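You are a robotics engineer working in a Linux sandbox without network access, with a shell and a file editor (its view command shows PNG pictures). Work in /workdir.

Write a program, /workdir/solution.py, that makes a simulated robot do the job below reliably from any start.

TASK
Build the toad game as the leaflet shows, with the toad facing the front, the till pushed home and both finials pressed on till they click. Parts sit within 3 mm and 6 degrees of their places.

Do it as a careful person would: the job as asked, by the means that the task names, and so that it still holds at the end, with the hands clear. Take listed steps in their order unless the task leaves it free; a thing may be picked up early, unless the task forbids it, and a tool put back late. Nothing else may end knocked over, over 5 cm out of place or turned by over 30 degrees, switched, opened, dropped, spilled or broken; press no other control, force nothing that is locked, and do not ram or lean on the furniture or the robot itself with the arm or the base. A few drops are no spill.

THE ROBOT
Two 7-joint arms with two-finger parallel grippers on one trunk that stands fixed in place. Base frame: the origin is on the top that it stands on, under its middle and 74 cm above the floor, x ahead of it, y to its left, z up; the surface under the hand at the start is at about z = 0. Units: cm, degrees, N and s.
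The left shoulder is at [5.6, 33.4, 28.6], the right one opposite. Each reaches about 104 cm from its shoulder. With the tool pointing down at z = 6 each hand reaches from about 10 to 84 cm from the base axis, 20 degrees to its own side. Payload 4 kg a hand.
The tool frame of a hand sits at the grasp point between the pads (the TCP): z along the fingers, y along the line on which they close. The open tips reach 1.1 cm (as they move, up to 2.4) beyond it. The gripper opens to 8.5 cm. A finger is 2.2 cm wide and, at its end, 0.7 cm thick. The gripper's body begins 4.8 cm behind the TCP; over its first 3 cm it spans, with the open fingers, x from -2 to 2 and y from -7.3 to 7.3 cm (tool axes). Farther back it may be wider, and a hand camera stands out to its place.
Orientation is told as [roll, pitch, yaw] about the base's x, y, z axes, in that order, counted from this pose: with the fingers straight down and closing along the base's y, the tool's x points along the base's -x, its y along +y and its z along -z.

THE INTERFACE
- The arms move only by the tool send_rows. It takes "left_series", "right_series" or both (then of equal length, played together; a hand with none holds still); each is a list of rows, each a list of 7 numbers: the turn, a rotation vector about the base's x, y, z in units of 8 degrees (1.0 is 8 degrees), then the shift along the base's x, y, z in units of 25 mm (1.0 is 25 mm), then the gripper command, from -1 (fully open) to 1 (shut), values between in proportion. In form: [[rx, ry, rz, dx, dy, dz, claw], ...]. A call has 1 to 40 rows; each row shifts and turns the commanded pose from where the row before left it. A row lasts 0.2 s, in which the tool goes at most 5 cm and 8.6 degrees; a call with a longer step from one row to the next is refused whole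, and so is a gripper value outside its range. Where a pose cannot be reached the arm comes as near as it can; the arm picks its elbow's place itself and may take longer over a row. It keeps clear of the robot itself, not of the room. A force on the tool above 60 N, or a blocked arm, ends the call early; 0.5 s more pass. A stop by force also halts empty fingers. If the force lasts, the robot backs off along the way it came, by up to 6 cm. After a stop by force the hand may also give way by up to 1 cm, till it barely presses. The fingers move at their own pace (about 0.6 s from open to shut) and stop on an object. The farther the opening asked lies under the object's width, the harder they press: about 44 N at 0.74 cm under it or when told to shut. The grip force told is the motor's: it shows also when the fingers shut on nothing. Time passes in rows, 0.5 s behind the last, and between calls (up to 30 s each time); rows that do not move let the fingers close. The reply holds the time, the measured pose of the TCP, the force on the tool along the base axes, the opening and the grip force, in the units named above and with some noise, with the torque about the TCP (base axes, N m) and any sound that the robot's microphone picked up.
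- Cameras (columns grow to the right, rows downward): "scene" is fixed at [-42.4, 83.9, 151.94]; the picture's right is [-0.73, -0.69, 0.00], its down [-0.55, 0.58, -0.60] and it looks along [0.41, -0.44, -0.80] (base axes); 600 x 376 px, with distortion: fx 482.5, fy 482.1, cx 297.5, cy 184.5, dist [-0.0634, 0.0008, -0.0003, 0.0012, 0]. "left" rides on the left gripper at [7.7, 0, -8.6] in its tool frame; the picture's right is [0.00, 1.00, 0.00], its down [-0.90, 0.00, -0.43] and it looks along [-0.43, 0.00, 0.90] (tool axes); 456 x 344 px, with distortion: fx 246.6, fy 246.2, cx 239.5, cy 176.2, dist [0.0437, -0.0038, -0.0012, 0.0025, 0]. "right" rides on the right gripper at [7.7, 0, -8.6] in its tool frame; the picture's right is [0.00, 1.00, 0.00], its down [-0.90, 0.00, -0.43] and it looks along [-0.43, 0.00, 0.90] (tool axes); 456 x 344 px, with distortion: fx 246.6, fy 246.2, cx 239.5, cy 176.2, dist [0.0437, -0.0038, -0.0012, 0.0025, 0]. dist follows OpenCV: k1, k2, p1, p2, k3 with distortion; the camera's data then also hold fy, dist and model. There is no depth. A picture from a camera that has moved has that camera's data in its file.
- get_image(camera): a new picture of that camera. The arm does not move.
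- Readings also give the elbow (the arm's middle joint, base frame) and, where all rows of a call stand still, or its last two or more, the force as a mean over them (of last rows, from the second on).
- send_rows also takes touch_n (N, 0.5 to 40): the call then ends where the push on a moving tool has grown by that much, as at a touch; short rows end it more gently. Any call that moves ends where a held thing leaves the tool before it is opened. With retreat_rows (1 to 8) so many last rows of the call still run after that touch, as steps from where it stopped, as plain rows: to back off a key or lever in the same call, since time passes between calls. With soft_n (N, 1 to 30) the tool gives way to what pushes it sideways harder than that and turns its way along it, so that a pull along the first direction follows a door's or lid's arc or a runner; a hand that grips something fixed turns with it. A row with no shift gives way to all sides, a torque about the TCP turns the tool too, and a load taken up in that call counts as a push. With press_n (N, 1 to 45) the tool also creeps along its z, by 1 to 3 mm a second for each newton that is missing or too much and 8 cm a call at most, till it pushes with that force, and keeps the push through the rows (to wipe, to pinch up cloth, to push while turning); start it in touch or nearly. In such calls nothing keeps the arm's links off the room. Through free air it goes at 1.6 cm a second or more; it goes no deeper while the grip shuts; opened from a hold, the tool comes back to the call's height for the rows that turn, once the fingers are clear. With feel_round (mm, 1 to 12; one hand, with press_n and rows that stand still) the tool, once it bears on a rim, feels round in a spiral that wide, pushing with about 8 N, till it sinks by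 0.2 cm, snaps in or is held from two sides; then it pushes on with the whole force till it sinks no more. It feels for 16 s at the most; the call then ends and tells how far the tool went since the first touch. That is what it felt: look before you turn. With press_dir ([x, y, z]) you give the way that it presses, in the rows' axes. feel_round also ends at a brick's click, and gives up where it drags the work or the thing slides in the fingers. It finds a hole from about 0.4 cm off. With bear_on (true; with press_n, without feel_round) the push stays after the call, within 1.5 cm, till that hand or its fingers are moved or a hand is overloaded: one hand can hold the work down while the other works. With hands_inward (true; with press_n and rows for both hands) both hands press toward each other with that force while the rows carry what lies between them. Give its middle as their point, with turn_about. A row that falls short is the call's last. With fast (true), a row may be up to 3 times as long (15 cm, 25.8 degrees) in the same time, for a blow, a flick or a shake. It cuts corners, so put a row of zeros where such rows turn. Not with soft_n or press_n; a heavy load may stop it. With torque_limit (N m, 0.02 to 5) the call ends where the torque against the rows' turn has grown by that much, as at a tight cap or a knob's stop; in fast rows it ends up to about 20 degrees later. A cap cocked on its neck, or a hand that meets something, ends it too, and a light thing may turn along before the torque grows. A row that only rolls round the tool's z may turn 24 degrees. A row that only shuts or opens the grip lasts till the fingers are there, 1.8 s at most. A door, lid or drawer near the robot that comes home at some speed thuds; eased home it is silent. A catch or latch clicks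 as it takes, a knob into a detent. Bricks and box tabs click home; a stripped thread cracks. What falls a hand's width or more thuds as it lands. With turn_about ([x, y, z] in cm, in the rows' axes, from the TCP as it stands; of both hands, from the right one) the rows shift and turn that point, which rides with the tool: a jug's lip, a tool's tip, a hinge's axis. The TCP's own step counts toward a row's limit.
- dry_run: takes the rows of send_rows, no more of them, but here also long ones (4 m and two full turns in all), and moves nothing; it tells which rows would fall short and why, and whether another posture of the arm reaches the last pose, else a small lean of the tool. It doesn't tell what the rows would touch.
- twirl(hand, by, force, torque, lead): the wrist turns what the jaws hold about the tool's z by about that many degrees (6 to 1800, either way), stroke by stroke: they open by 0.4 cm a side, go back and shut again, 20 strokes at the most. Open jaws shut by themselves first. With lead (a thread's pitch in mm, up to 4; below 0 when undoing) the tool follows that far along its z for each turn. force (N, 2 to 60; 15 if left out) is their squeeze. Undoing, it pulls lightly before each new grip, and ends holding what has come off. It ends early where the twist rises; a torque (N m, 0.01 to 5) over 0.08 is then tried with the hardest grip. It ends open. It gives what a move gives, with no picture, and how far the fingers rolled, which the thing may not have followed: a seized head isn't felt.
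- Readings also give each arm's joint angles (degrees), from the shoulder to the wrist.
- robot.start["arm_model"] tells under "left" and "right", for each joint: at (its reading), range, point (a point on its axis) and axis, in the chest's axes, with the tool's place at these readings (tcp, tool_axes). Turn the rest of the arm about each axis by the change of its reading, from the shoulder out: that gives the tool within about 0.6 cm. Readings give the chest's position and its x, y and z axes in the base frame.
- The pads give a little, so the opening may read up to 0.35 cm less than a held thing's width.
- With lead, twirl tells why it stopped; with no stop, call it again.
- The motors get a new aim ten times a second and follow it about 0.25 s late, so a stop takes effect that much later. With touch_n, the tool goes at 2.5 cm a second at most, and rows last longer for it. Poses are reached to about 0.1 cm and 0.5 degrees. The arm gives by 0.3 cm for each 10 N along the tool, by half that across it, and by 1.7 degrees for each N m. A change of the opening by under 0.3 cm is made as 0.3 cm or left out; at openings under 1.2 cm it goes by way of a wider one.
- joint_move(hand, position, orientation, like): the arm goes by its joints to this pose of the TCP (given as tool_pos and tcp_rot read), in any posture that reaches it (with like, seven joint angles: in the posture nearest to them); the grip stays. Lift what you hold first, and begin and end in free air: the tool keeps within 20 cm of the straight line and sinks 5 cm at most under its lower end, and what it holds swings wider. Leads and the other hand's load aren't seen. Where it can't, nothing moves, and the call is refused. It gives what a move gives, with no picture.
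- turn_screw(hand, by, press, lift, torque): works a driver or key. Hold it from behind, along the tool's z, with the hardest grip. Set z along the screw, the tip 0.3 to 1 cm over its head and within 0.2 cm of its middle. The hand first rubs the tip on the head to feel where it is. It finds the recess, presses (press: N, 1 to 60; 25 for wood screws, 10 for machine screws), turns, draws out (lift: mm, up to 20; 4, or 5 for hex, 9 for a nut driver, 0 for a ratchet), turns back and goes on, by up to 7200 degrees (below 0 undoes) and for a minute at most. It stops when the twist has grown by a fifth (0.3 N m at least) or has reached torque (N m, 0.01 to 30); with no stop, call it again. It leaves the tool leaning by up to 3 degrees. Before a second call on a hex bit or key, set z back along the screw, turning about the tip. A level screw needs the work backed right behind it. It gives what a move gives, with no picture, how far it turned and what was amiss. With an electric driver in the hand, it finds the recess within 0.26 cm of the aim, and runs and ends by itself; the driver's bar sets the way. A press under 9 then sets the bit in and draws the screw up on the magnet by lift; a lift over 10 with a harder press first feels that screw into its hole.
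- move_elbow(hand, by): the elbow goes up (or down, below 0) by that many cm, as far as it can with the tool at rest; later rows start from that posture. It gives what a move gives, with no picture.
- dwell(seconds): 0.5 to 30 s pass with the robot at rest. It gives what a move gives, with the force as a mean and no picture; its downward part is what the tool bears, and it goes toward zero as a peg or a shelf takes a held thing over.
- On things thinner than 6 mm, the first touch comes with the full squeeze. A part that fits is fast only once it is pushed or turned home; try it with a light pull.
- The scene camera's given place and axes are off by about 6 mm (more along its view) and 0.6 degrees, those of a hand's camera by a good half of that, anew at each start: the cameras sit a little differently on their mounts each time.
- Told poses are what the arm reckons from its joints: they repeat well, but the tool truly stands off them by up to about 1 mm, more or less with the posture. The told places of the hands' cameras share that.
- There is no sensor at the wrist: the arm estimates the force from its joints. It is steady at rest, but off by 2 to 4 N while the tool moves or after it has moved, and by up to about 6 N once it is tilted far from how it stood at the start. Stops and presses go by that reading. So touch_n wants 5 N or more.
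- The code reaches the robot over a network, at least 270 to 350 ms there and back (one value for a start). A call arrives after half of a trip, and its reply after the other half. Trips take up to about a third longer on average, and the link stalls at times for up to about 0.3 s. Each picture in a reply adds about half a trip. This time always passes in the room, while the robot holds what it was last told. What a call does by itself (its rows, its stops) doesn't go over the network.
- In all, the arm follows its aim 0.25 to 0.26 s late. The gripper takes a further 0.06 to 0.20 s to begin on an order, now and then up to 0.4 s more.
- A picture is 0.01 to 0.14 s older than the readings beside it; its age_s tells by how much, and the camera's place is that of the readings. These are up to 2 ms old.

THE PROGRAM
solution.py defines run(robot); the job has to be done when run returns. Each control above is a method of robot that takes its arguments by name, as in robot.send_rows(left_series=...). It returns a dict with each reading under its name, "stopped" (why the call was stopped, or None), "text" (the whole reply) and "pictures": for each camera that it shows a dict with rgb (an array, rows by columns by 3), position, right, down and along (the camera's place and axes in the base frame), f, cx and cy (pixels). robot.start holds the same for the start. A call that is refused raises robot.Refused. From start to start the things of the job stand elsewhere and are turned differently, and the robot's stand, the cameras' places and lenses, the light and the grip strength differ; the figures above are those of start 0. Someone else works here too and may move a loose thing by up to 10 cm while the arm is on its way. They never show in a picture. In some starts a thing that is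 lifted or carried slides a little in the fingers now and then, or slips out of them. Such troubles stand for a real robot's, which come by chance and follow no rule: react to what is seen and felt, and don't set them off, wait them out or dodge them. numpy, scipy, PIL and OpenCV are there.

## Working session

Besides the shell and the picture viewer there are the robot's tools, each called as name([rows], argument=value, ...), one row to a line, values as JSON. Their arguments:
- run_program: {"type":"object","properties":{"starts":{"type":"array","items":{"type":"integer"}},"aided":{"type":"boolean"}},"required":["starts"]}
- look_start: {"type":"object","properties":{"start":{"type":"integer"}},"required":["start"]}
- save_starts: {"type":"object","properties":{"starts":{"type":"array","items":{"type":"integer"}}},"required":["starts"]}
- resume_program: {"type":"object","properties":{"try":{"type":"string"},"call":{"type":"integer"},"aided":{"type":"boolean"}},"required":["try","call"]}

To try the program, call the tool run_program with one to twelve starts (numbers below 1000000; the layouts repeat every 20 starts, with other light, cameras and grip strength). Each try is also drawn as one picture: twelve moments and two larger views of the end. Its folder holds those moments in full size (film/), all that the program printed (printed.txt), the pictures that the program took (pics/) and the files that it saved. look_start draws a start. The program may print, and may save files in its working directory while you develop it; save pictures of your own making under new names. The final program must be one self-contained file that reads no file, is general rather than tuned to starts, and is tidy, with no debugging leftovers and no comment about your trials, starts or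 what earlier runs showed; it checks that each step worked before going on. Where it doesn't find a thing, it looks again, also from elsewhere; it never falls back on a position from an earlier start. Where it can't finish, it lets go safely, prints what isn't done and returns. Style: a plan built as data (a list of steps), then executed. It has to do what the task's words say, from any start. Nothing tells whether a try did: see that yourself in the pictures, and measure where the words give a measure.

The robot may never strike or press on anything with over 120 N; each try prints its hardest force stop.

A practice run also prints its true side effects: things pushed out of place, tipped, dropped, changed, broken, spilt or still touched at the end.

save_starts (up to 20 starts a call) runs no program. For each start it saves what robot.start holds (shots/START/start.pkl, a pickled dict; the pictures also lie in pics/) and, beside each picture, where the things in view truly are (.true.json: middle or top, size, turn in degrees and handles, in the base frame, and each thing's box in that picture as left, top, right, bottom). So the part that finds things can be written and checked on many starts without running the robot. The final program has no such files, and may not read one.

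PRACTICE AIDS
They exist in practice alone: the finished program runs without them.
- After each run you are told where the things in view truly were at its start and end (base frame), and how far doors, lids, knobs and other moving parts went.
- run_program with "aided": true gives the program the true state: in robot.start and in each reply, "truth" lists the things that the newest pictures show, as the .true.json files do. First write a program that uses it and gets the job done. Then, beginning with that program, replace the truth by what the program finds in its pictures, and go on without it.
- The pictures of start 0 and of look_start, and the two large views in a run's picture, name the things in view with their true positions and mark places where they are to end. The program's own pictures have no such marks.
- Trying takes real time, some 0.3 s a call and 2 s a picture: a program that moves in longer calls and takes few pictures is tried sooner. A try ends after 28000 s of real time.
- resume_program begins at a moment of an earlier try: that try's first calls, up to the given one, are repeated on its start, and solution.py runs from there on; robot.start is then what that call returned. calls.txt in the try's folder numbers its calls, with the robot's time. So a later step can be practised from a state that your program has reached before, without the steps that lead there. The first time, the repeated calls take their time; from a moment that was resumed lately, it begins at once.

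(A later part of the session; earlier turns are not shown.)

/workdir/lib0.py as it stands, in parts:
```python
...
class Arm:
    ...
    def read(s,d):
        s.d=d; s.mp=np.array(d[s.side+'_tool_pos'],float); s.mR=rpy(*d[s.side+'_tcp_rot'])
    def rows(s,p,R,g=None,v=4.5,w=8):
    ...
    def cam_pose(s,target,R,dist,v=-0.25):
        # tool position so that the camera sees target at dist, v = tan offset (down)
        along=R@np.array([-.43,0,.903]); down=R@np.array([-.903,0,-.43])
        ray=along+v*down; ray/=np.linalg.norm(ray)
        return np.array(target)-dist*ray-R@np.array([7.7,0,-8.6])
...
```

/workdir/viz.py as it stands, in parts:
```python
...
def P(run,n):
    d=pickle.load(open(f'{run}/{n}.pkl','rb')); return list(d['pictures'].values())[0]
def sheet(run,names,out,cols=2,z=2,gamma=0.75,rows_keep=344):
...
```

View /workdir/tmp/a.png

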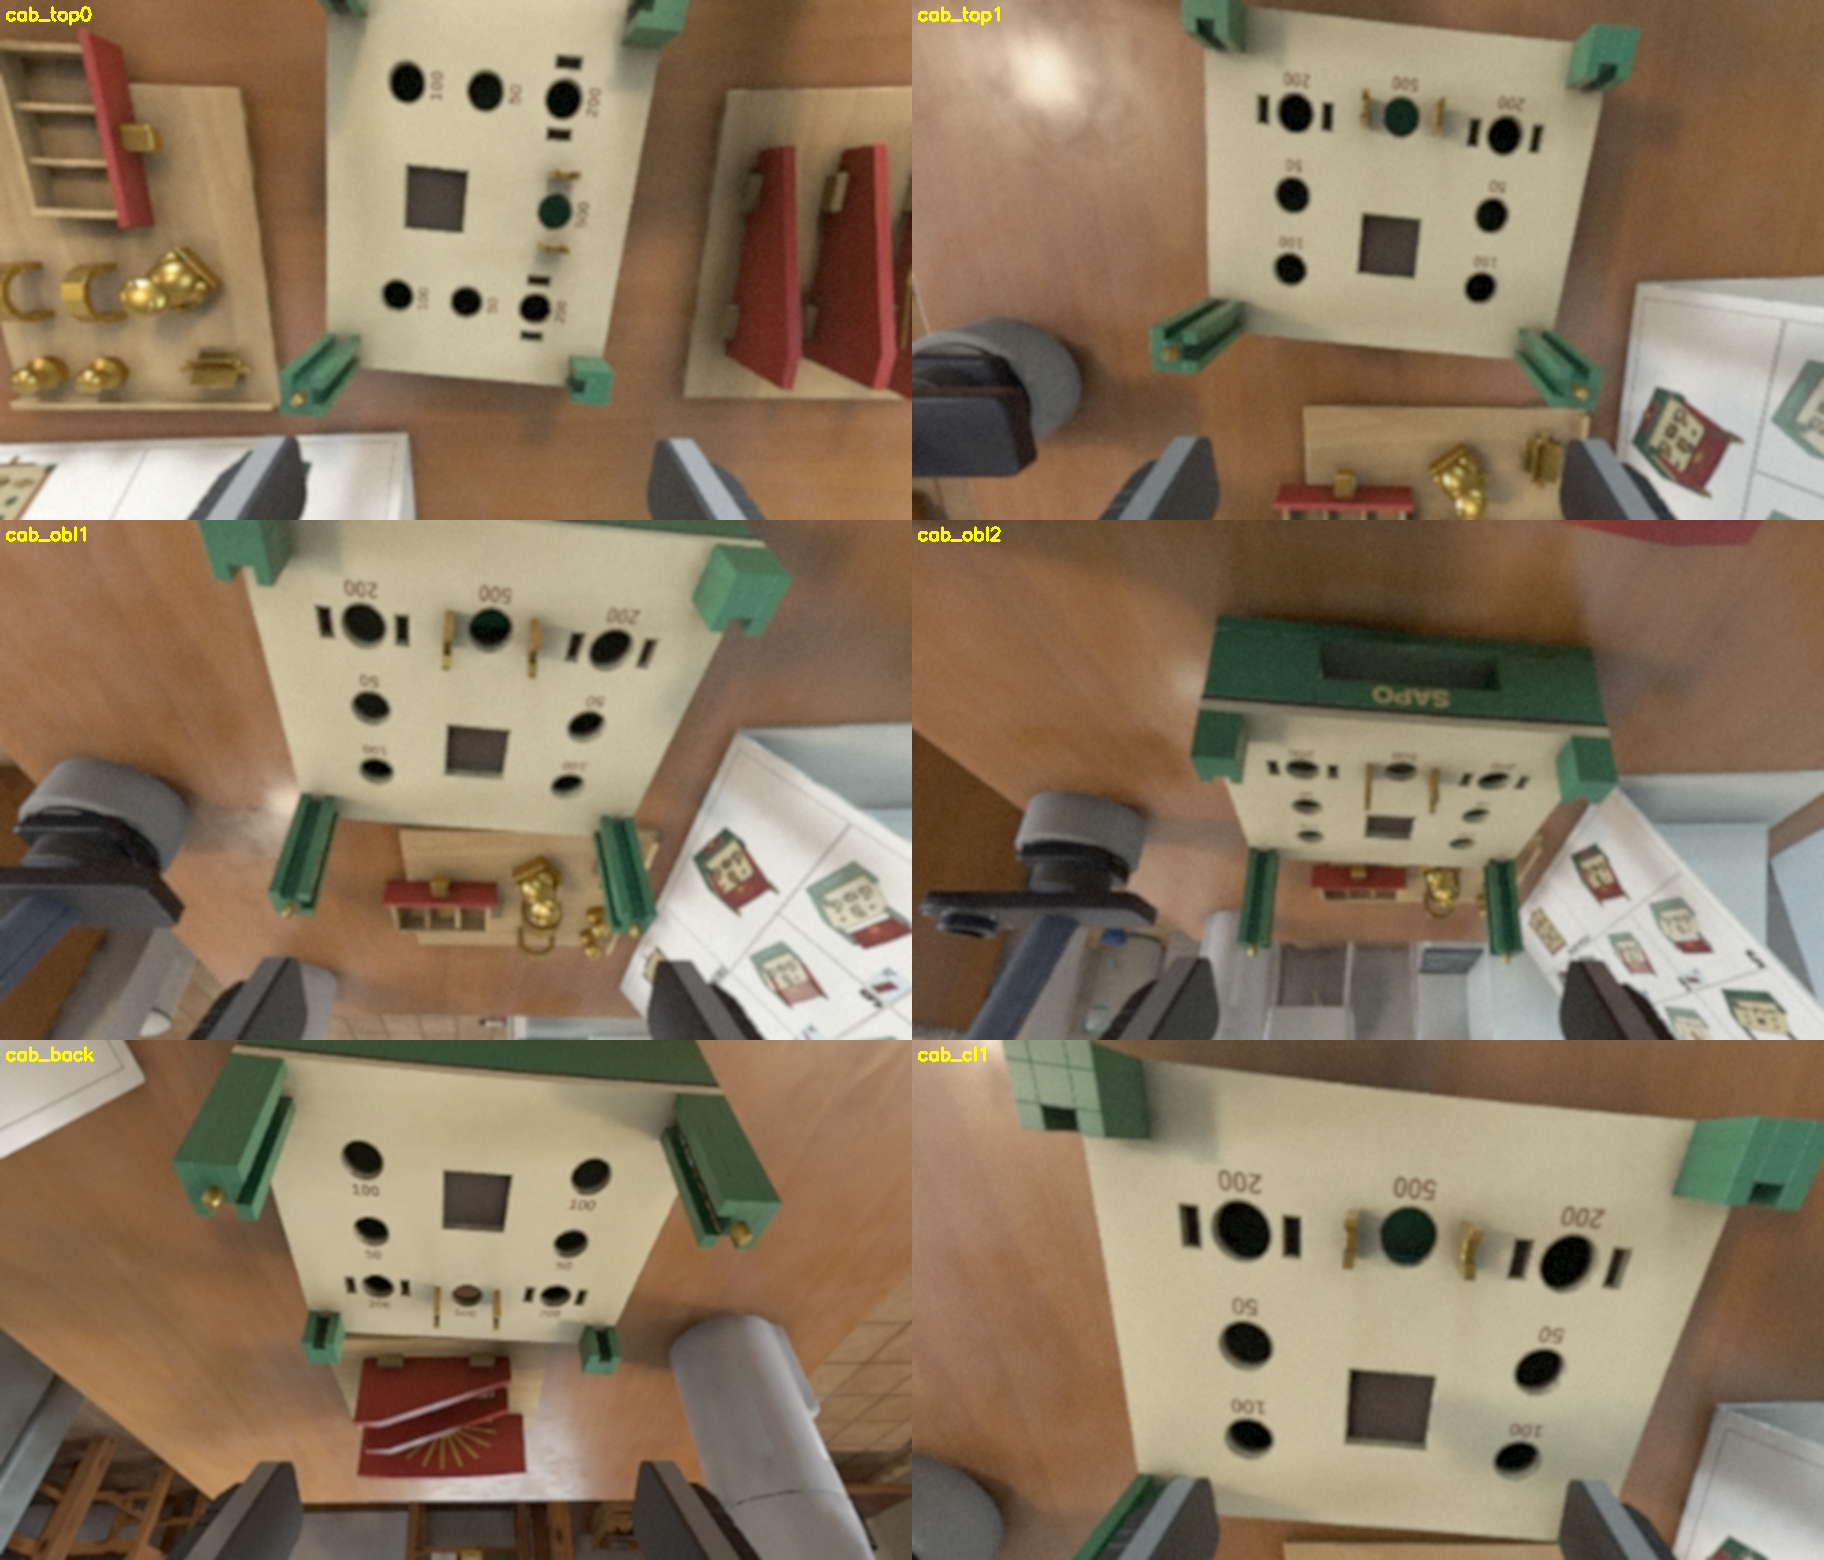

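View /workdir/tmp/b.png

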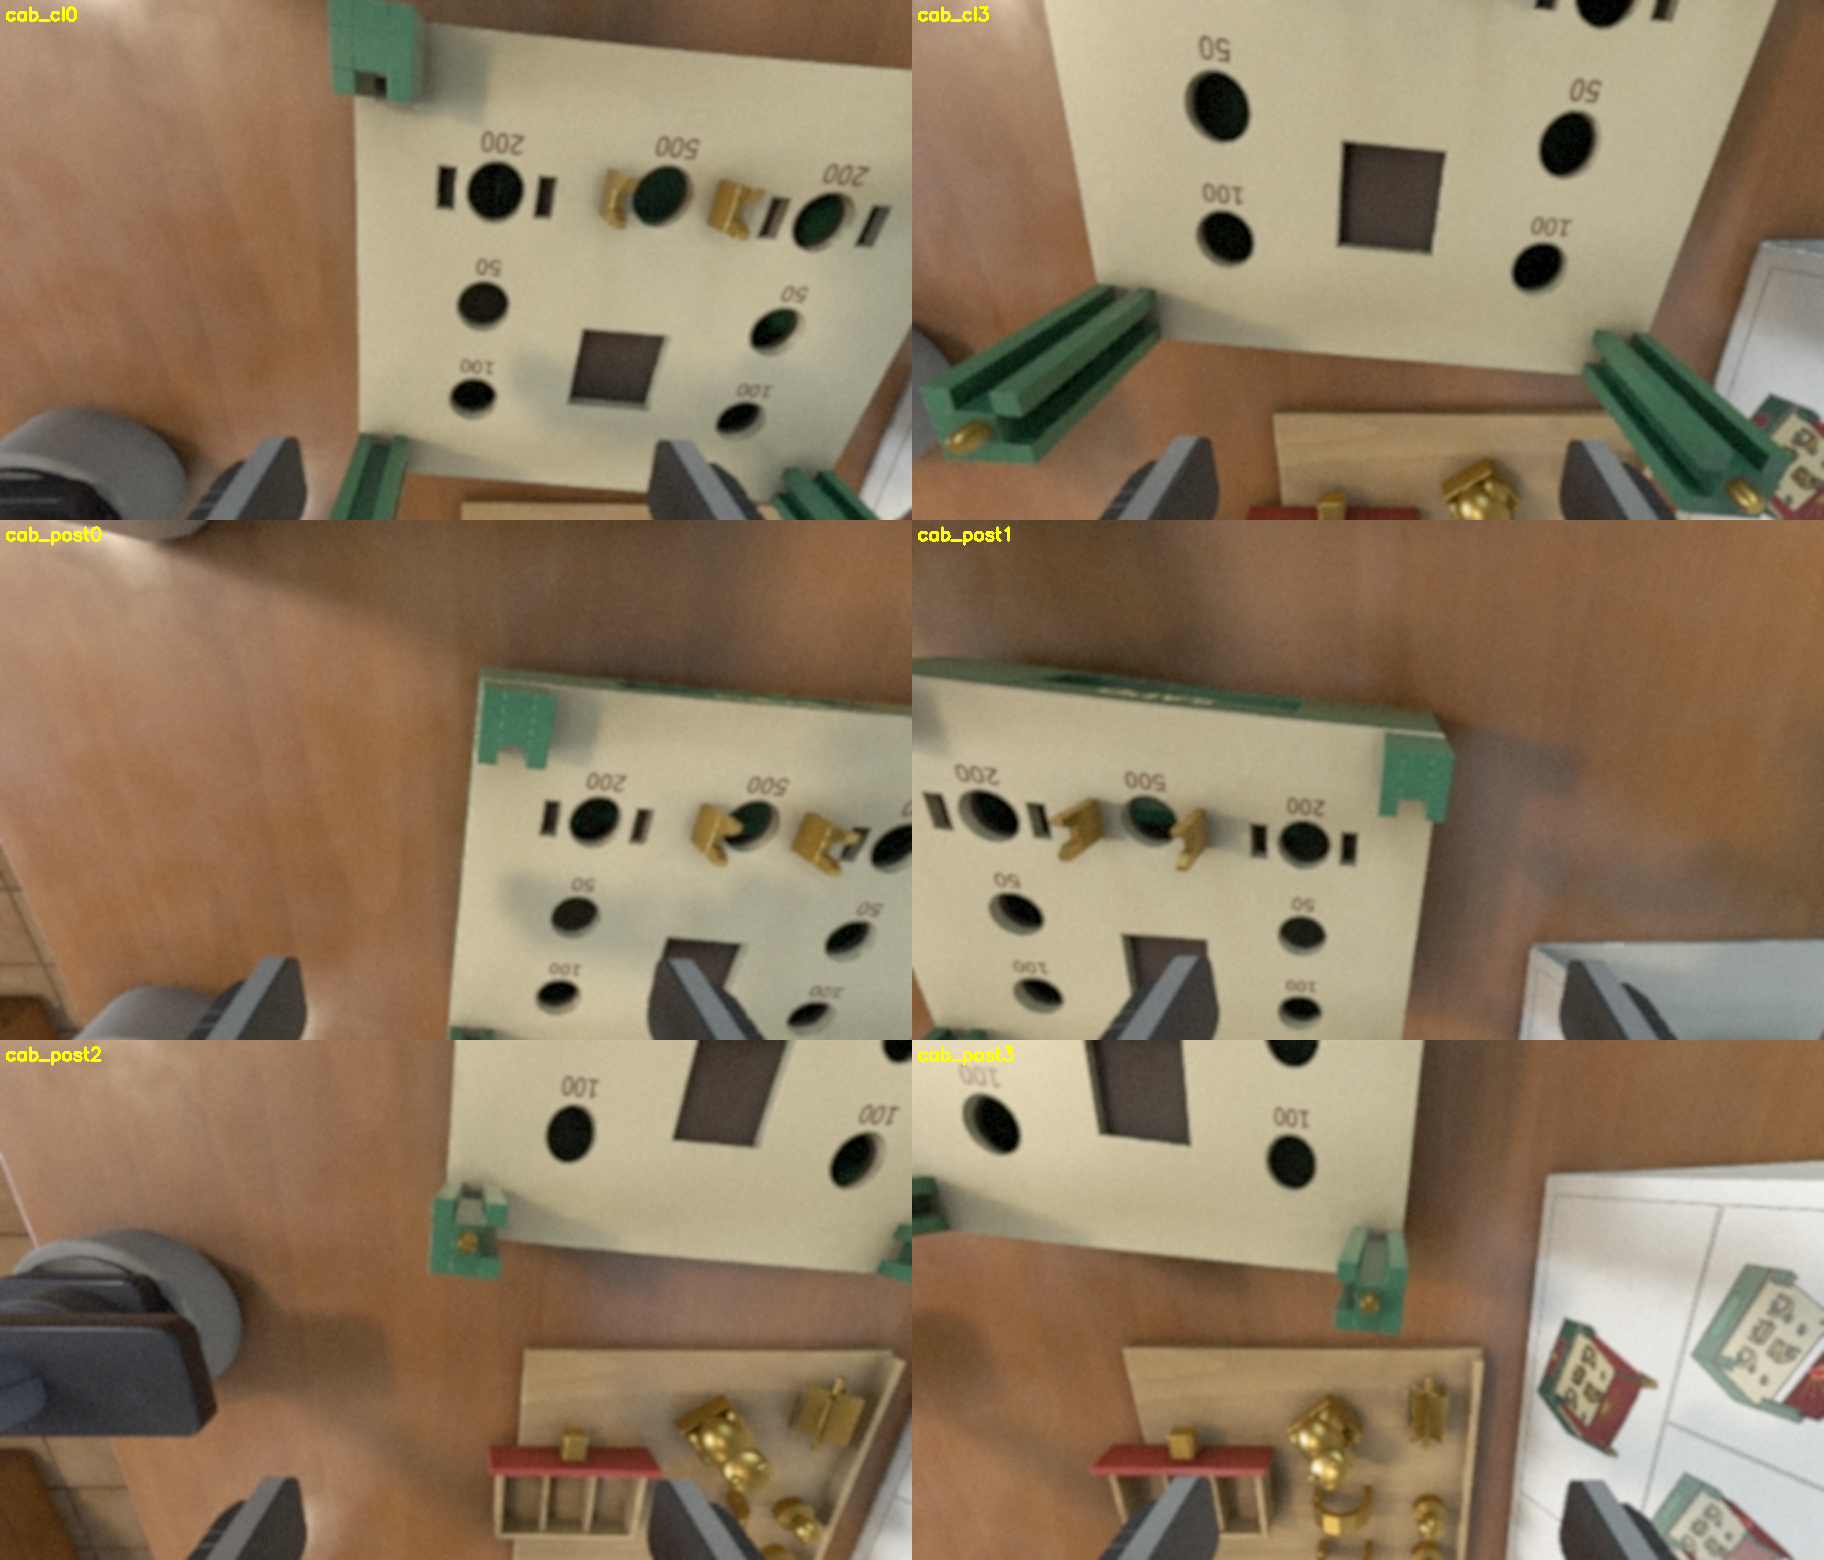

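View /workdir/tmp/c.png

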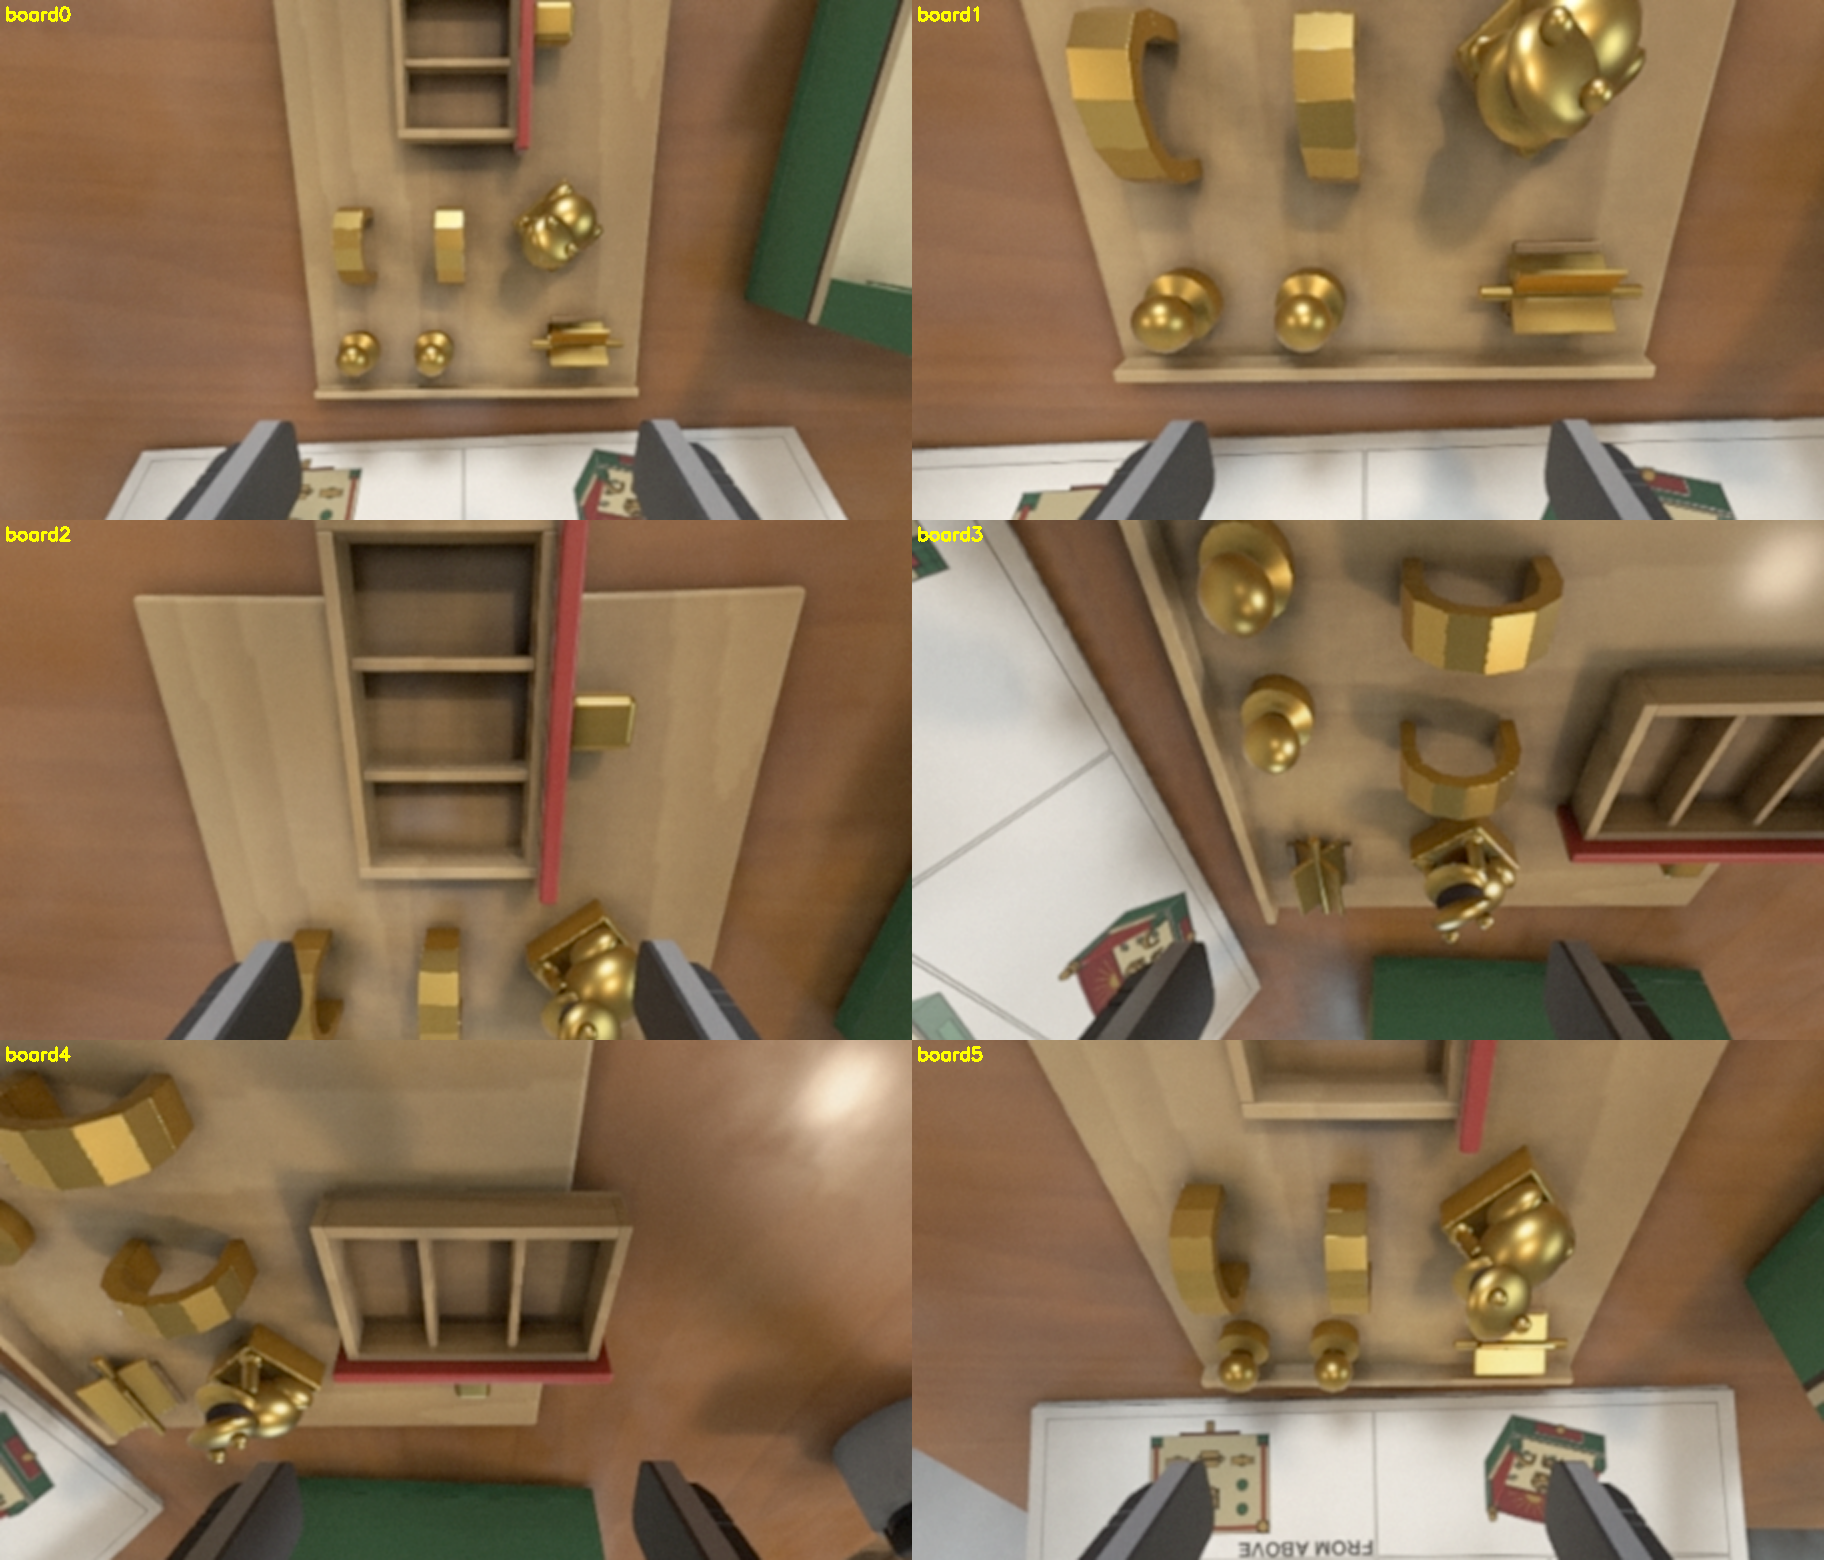

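View /workdir/tmp/d.png

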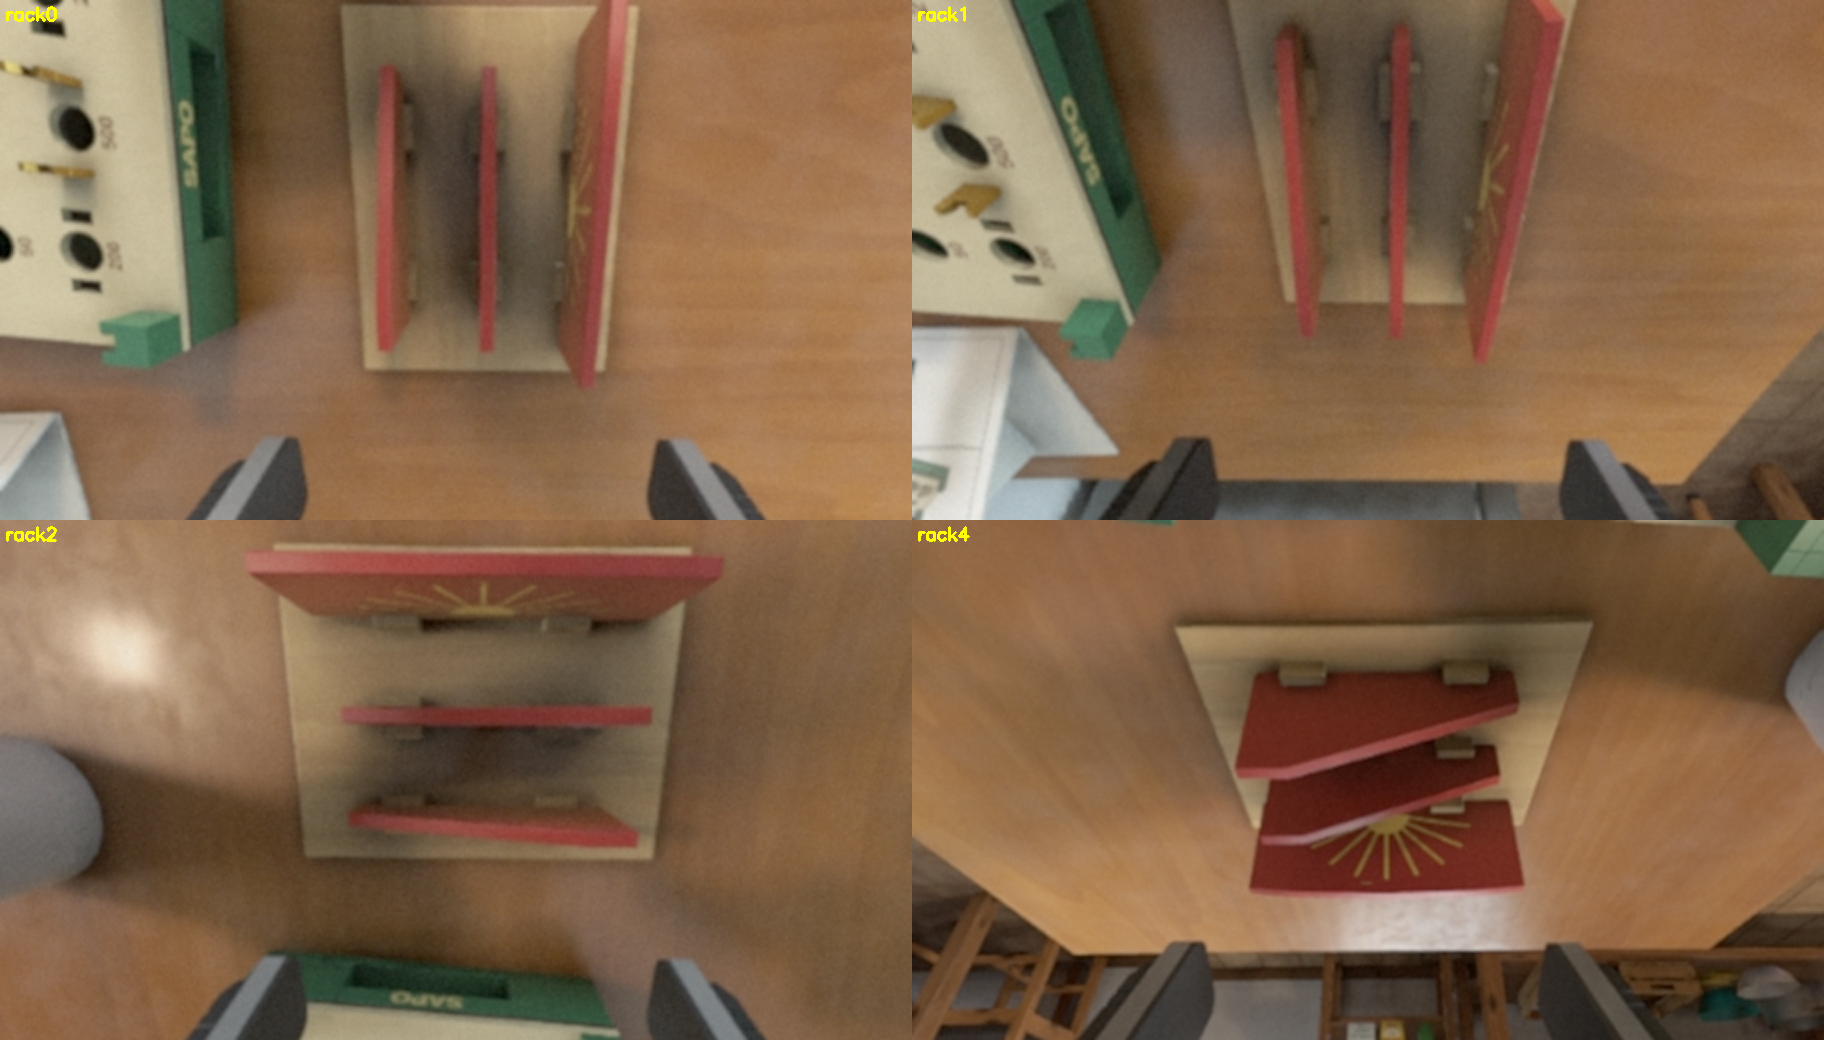

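```bash
cd /workdir; cat > geo.py <<'EOF'
import pickle,cv2,numpy as np
from scipy.spatial.transform import Rotation as Rot
from scipy.optimize import least_squares
R0=np.diag([-1.,1,-1])
def rpy(r,p,y): return Rot.from_euler('xyz',[r,p,y],degrees=True).as_matrix()@R0
def Rz(a): return Rot.from_euler('z',a,degrees=True).as_matrix()
class V:
    def __init__(s,run,n):
        d=pickle.load(open(f'{run}/{n}.pkl','rb')); s.d=d; s.n=n
        s.side,p=list(d['pictures'].items())[0]; s.p=p; s.rgb=p['rgb']
        s.R0=np.array([p['right'],p['down'],p['along']]).T; u,_,vt=np.linalg.svd(s.R0); s.R0=u@vt
        s.t0=np.array(p['position'],float); s.K=np.array([[p['f'],0,p['cx']],[0,p['fy'],p['cy']],[0,0,1.]]); s.D=np.array(p['dist'],float)
        s.cal(np.zeros(6))
        s.tp=np.array(d[s.side+'_tool_pos']); s.tR=rpy(*d[s.side+'_tcp_rot'])
    def cal(s,c):
        s.R=s.R0@Rot.from_rotvec(c[3:6],degrees=True).as_matrix(); s.t=s.t0+s.R0@c[:3]
    def proj(s,X):
        q=(np.asarray(X,float)-s.t)@s.R; x=q[...,0]/q[...,2]; y=q[...,1]/q[...,2]; r=x*x+y*y; k1,k2,p1,p2,k3=s.D
        g=1+r*(k1+r*(k2+r*k3))
        return np.stack([s.K[0,0]*(x*g+2*p1*x*y+p2*(r+2*x*x))+s.K[0,2], s.K[1,1]*(y*g+p1*(r+2*y*y)+2*p2*x*y)+s.K[1,2]],-1)
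    def ray(s,uv):
        n=cv2.undistortPoints(np.array(uv,float).reshape(-1,1,2),s.K,s.D).reshape(-1,2)
        return np.c_[n,np.ones(len(n))]@s.R.T
    def onz(s,uv,z):
        r=s.ray(uv); return s.t+r*((z-s.t[2])/r[:,2])[:,None]
    def rect(s,o,ex,ey,xr,yr,res):
        xs=np.arange(xr[0],xr[1]+1e-9,res); ys=np.arange(yr[1],yr[0]-1e-9,-res)
        X=np.array(o)+xs[None,:,None]*np.array(ex)+ys[:,None,None]*np.array(ey)
        uv=s.proj(X).astype(np.float32)
        return cv2.remap(s.rgb,uv[...,0],uv[...,1],cv2.INTER_CUBIC)
def grid(im,xr,yr,res,step=1):
    im=cv2.cvtColor(im,cv2.COLOR_RGB2BGR); o=im.copy()
    for x in np.arange(np.ceil(xr[0]/step)*step,xr[1],step):
        u=int(round((x-xr[0])/res)); cv2.line(o,(u,0),(u,im.shape[0]),(255,255,0),1)
    for y in np.arange(np.ceil(yr[0]/step)*step,yr[1],step):
        v=int(round((yr[1]-y)/res)); cv2.line(o,(0,v),(im.shape[1],v),(255,255,0),1)
    im=cv2.addWeighted(im,.65,o,.35,0)
    for x in np.arange(np.ceil(xr[0]/step)*step,xr[1],step): cv2.putText(im,f'{x:g}',(int((x-xr[0])/res)+1,10),0,.35,(0,255,255),1)
    for y in np.arange(np.ceil(yr[0]/step)*step,yr[1],step): cv2.putText(im,f'{y:g}',(1,int((yr[1]-y)/res)-1),0,.35,(0,255,255),1)
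    return im
EOF
python3 -c "
from geo import *
r='runs/003_start0'
a=V(r,'cab_top0'); b=V(r,'cab_top1')
print(a.p.keys(), a.p['position'],a.p['right'],a.tp)
for n in ['cab_top0','cab_top1','cab_obl1','cab_cl0','board0','board3']:
    v=V(r,n); print(n,(v.tR.T@(v.t-v.tp)).round(3),(v.tR.T@v.R).round(4).tolist())
def tri(obs):
    A=np.zeros((3,3));B=np.zeros(3)
    for v,uv in obs:
        d=v.ray([uv])[0]; d/=np.linalg.norm(d); M=np.eye(3)-np.outer(d,d); A+=M;B+=M@v.t
    return np.linalg.solve(A,B)
c=V(r,'cab_obl1')
print(tri([(a,(485/2,90/2)),(b,((1293-912)/2,195/2)),(c,(371/2,(706-520)/2))]))
R=Rz(175)
ims=[grid(v.rect([30.1,14,6.4],R[:,0],R[:,1],(-12,12),(-10,10),.025),(-12,12),(-10,10),.025) for v in (b,V(r,'cab_cl1'))]
cv2.imwrite('tmp/a.png',np.hstack(ims))
"
```

```text
Traceback (most recent call last):
  File "<string>", line 4, in <module>
    a=V(r,'cab_top0'); b=V(r,'cab_top1')
  File "/workdir/geo.py", line 14, in __init__
    s.tp=np.array(d[s.side+'_tool_pos']); s.tR=rpy(*d[s.side+'_tcp_rot'])
                  ~^^^^^^^^^^^^^^^^^^^^
KeyError: 'left_tool_pos'
```

View /workdir/tmp/a.png

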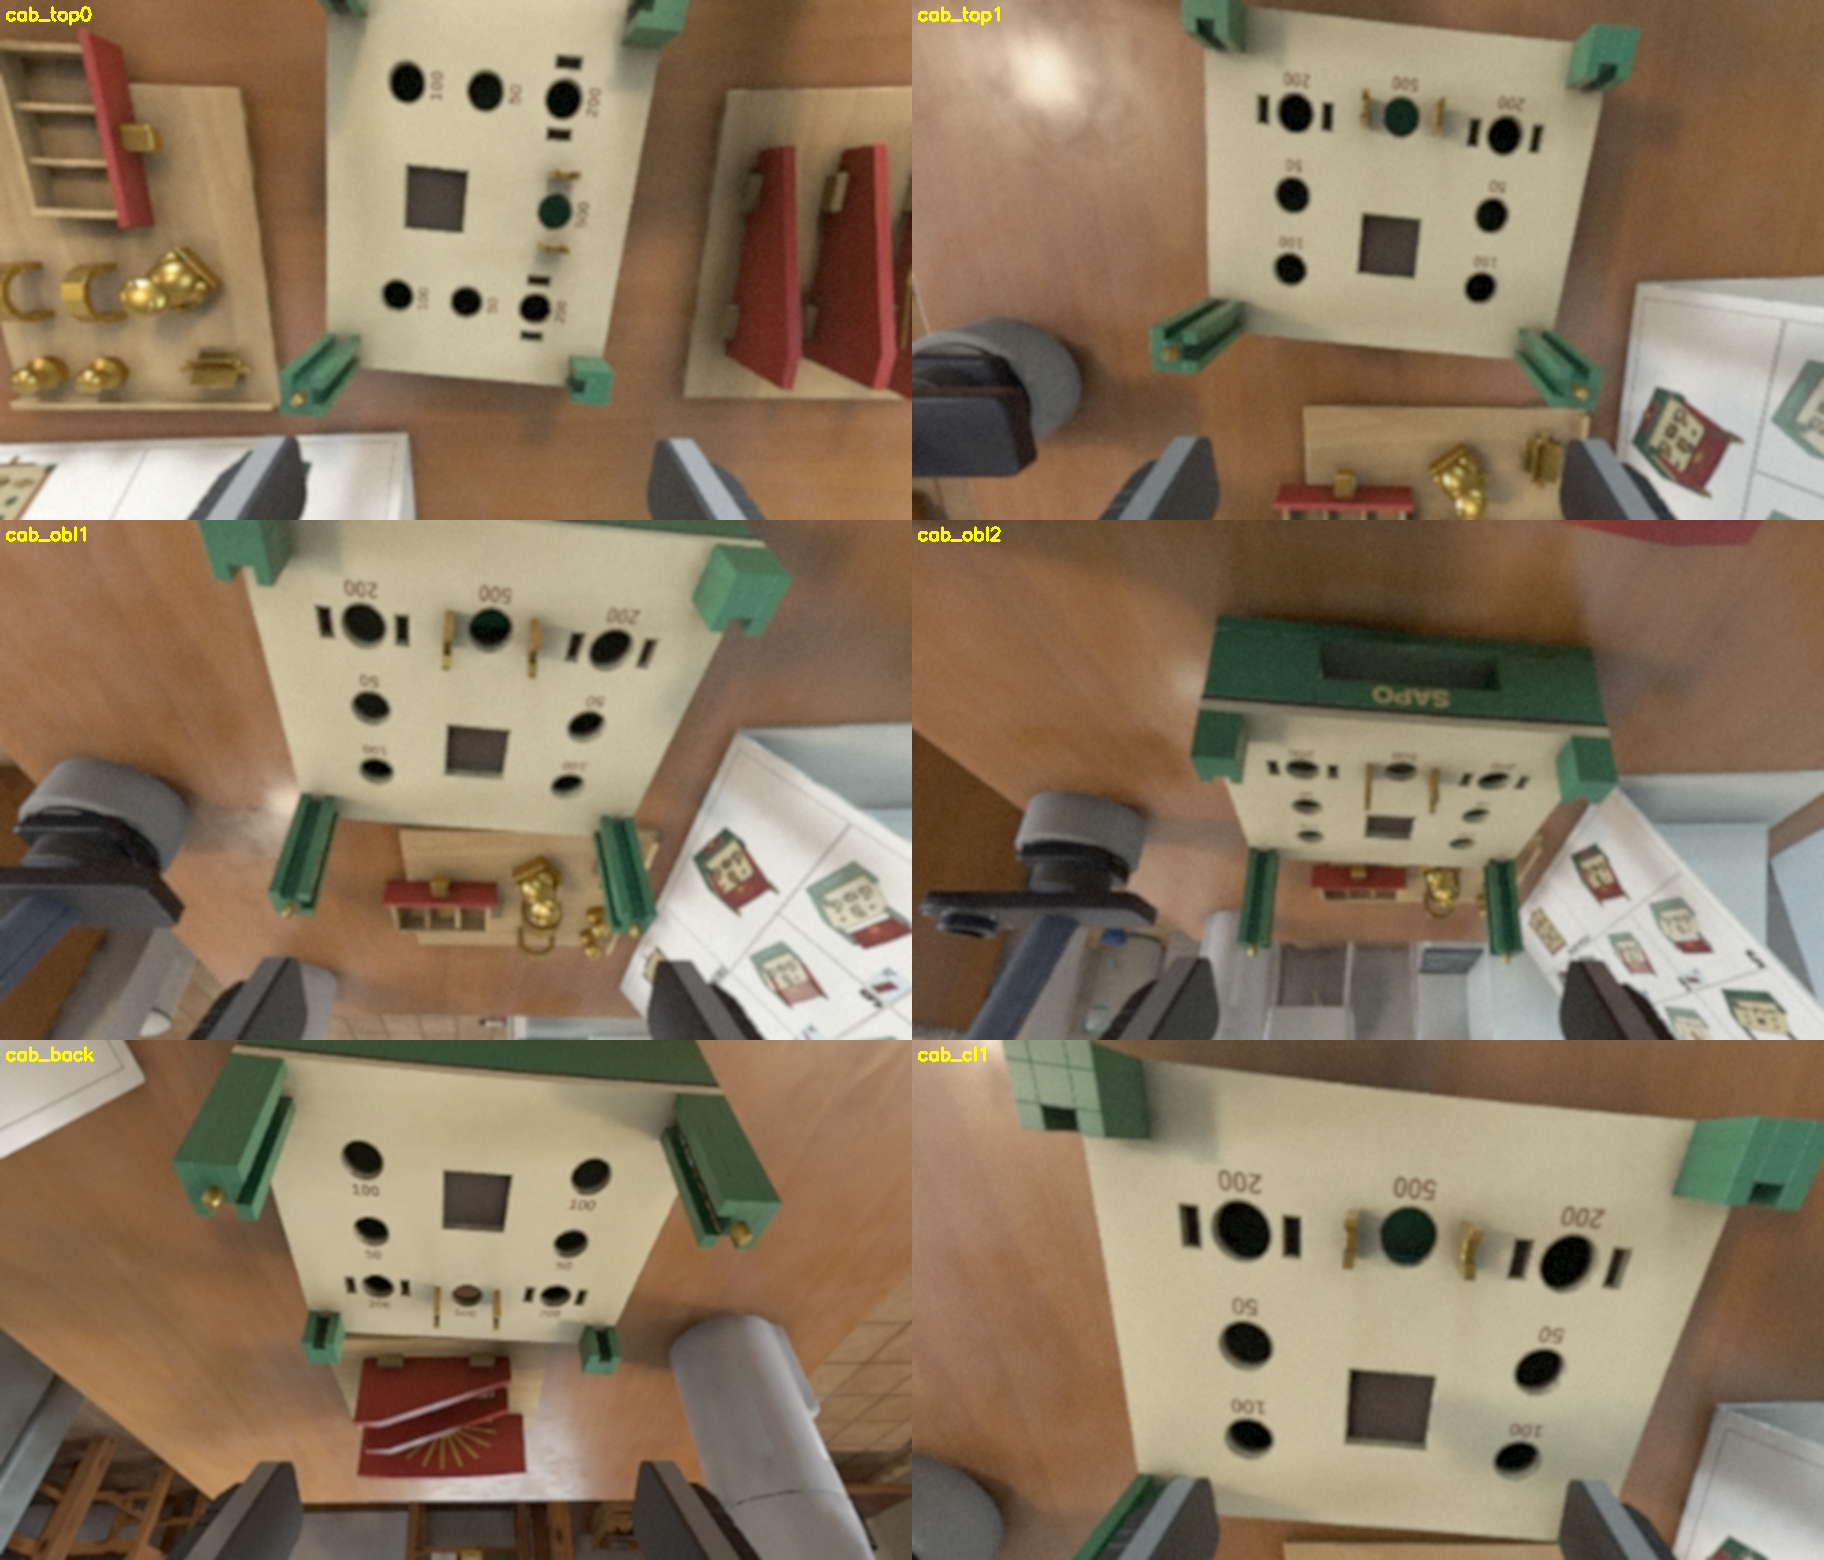

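```bash
cd /workdir; rm tmp/*.png; sed -i "s/^        s.tp=np.array.*$/        s.tp=None/" geo.py; python3 -c "
from geo import *
r='runs/003_start0'
a=V(r,'cab_top0'); b=V(r,'cab_top1')
print(a.d.keys(), a.d['text'], {k:v for k,v in a.p.items() if k!='rgb'})
def tri(obs):
    A=np.zeros((3,3));B=np.zeros(3)
    for v,uv in obs:
        d=v.ray([uv])[0]; d/=np.linalg.norm(d); M=np.eye(3)-np.outer(d,d); A+=M;B+=M@v.t
    return np.linalg.solve(A,B)
c=V(r,'cab_obl1')
print(tri([(a,(485/2,90/2)),(b,((1293-912)/2,195/2)),(c,(371/2,(706-520)/2))]))
R=Rz(175)
ims=[grid(v.rect([30.1,14,6.4],R[:,0],R[:,1],(-12,12),(-10,10),.03),(-12,12),(-10,10),.03) for v in (b,V(r,'cab_cl1'))]
cv2.imwrite('tmp/a.png',np.hstack(ims))
"
```

```text
dict_keys(['stopped', 'text', 'taken', 'truth', 'pictures']) taken {'position': array([30.14, 14.14, 37.84]), 'right': array([ 0.0018,  1.    , -0.0024]), 'down': array([ 0.9569, -0.001 ,  0.2903]), 'along': array([ 0.2903, -0.0027, -0.9569]), 'f': 246.6, 'cx': 239.5, 'cy': 176.2, 'fy': 246.2, 'dist': array([ 0.0437, -0.0038, -0.0012,  0.0025,  0.    ]), 'model': 'radial', 'age_s': 0.051}
[24.17772187 14.39218002  6.84786244]
```

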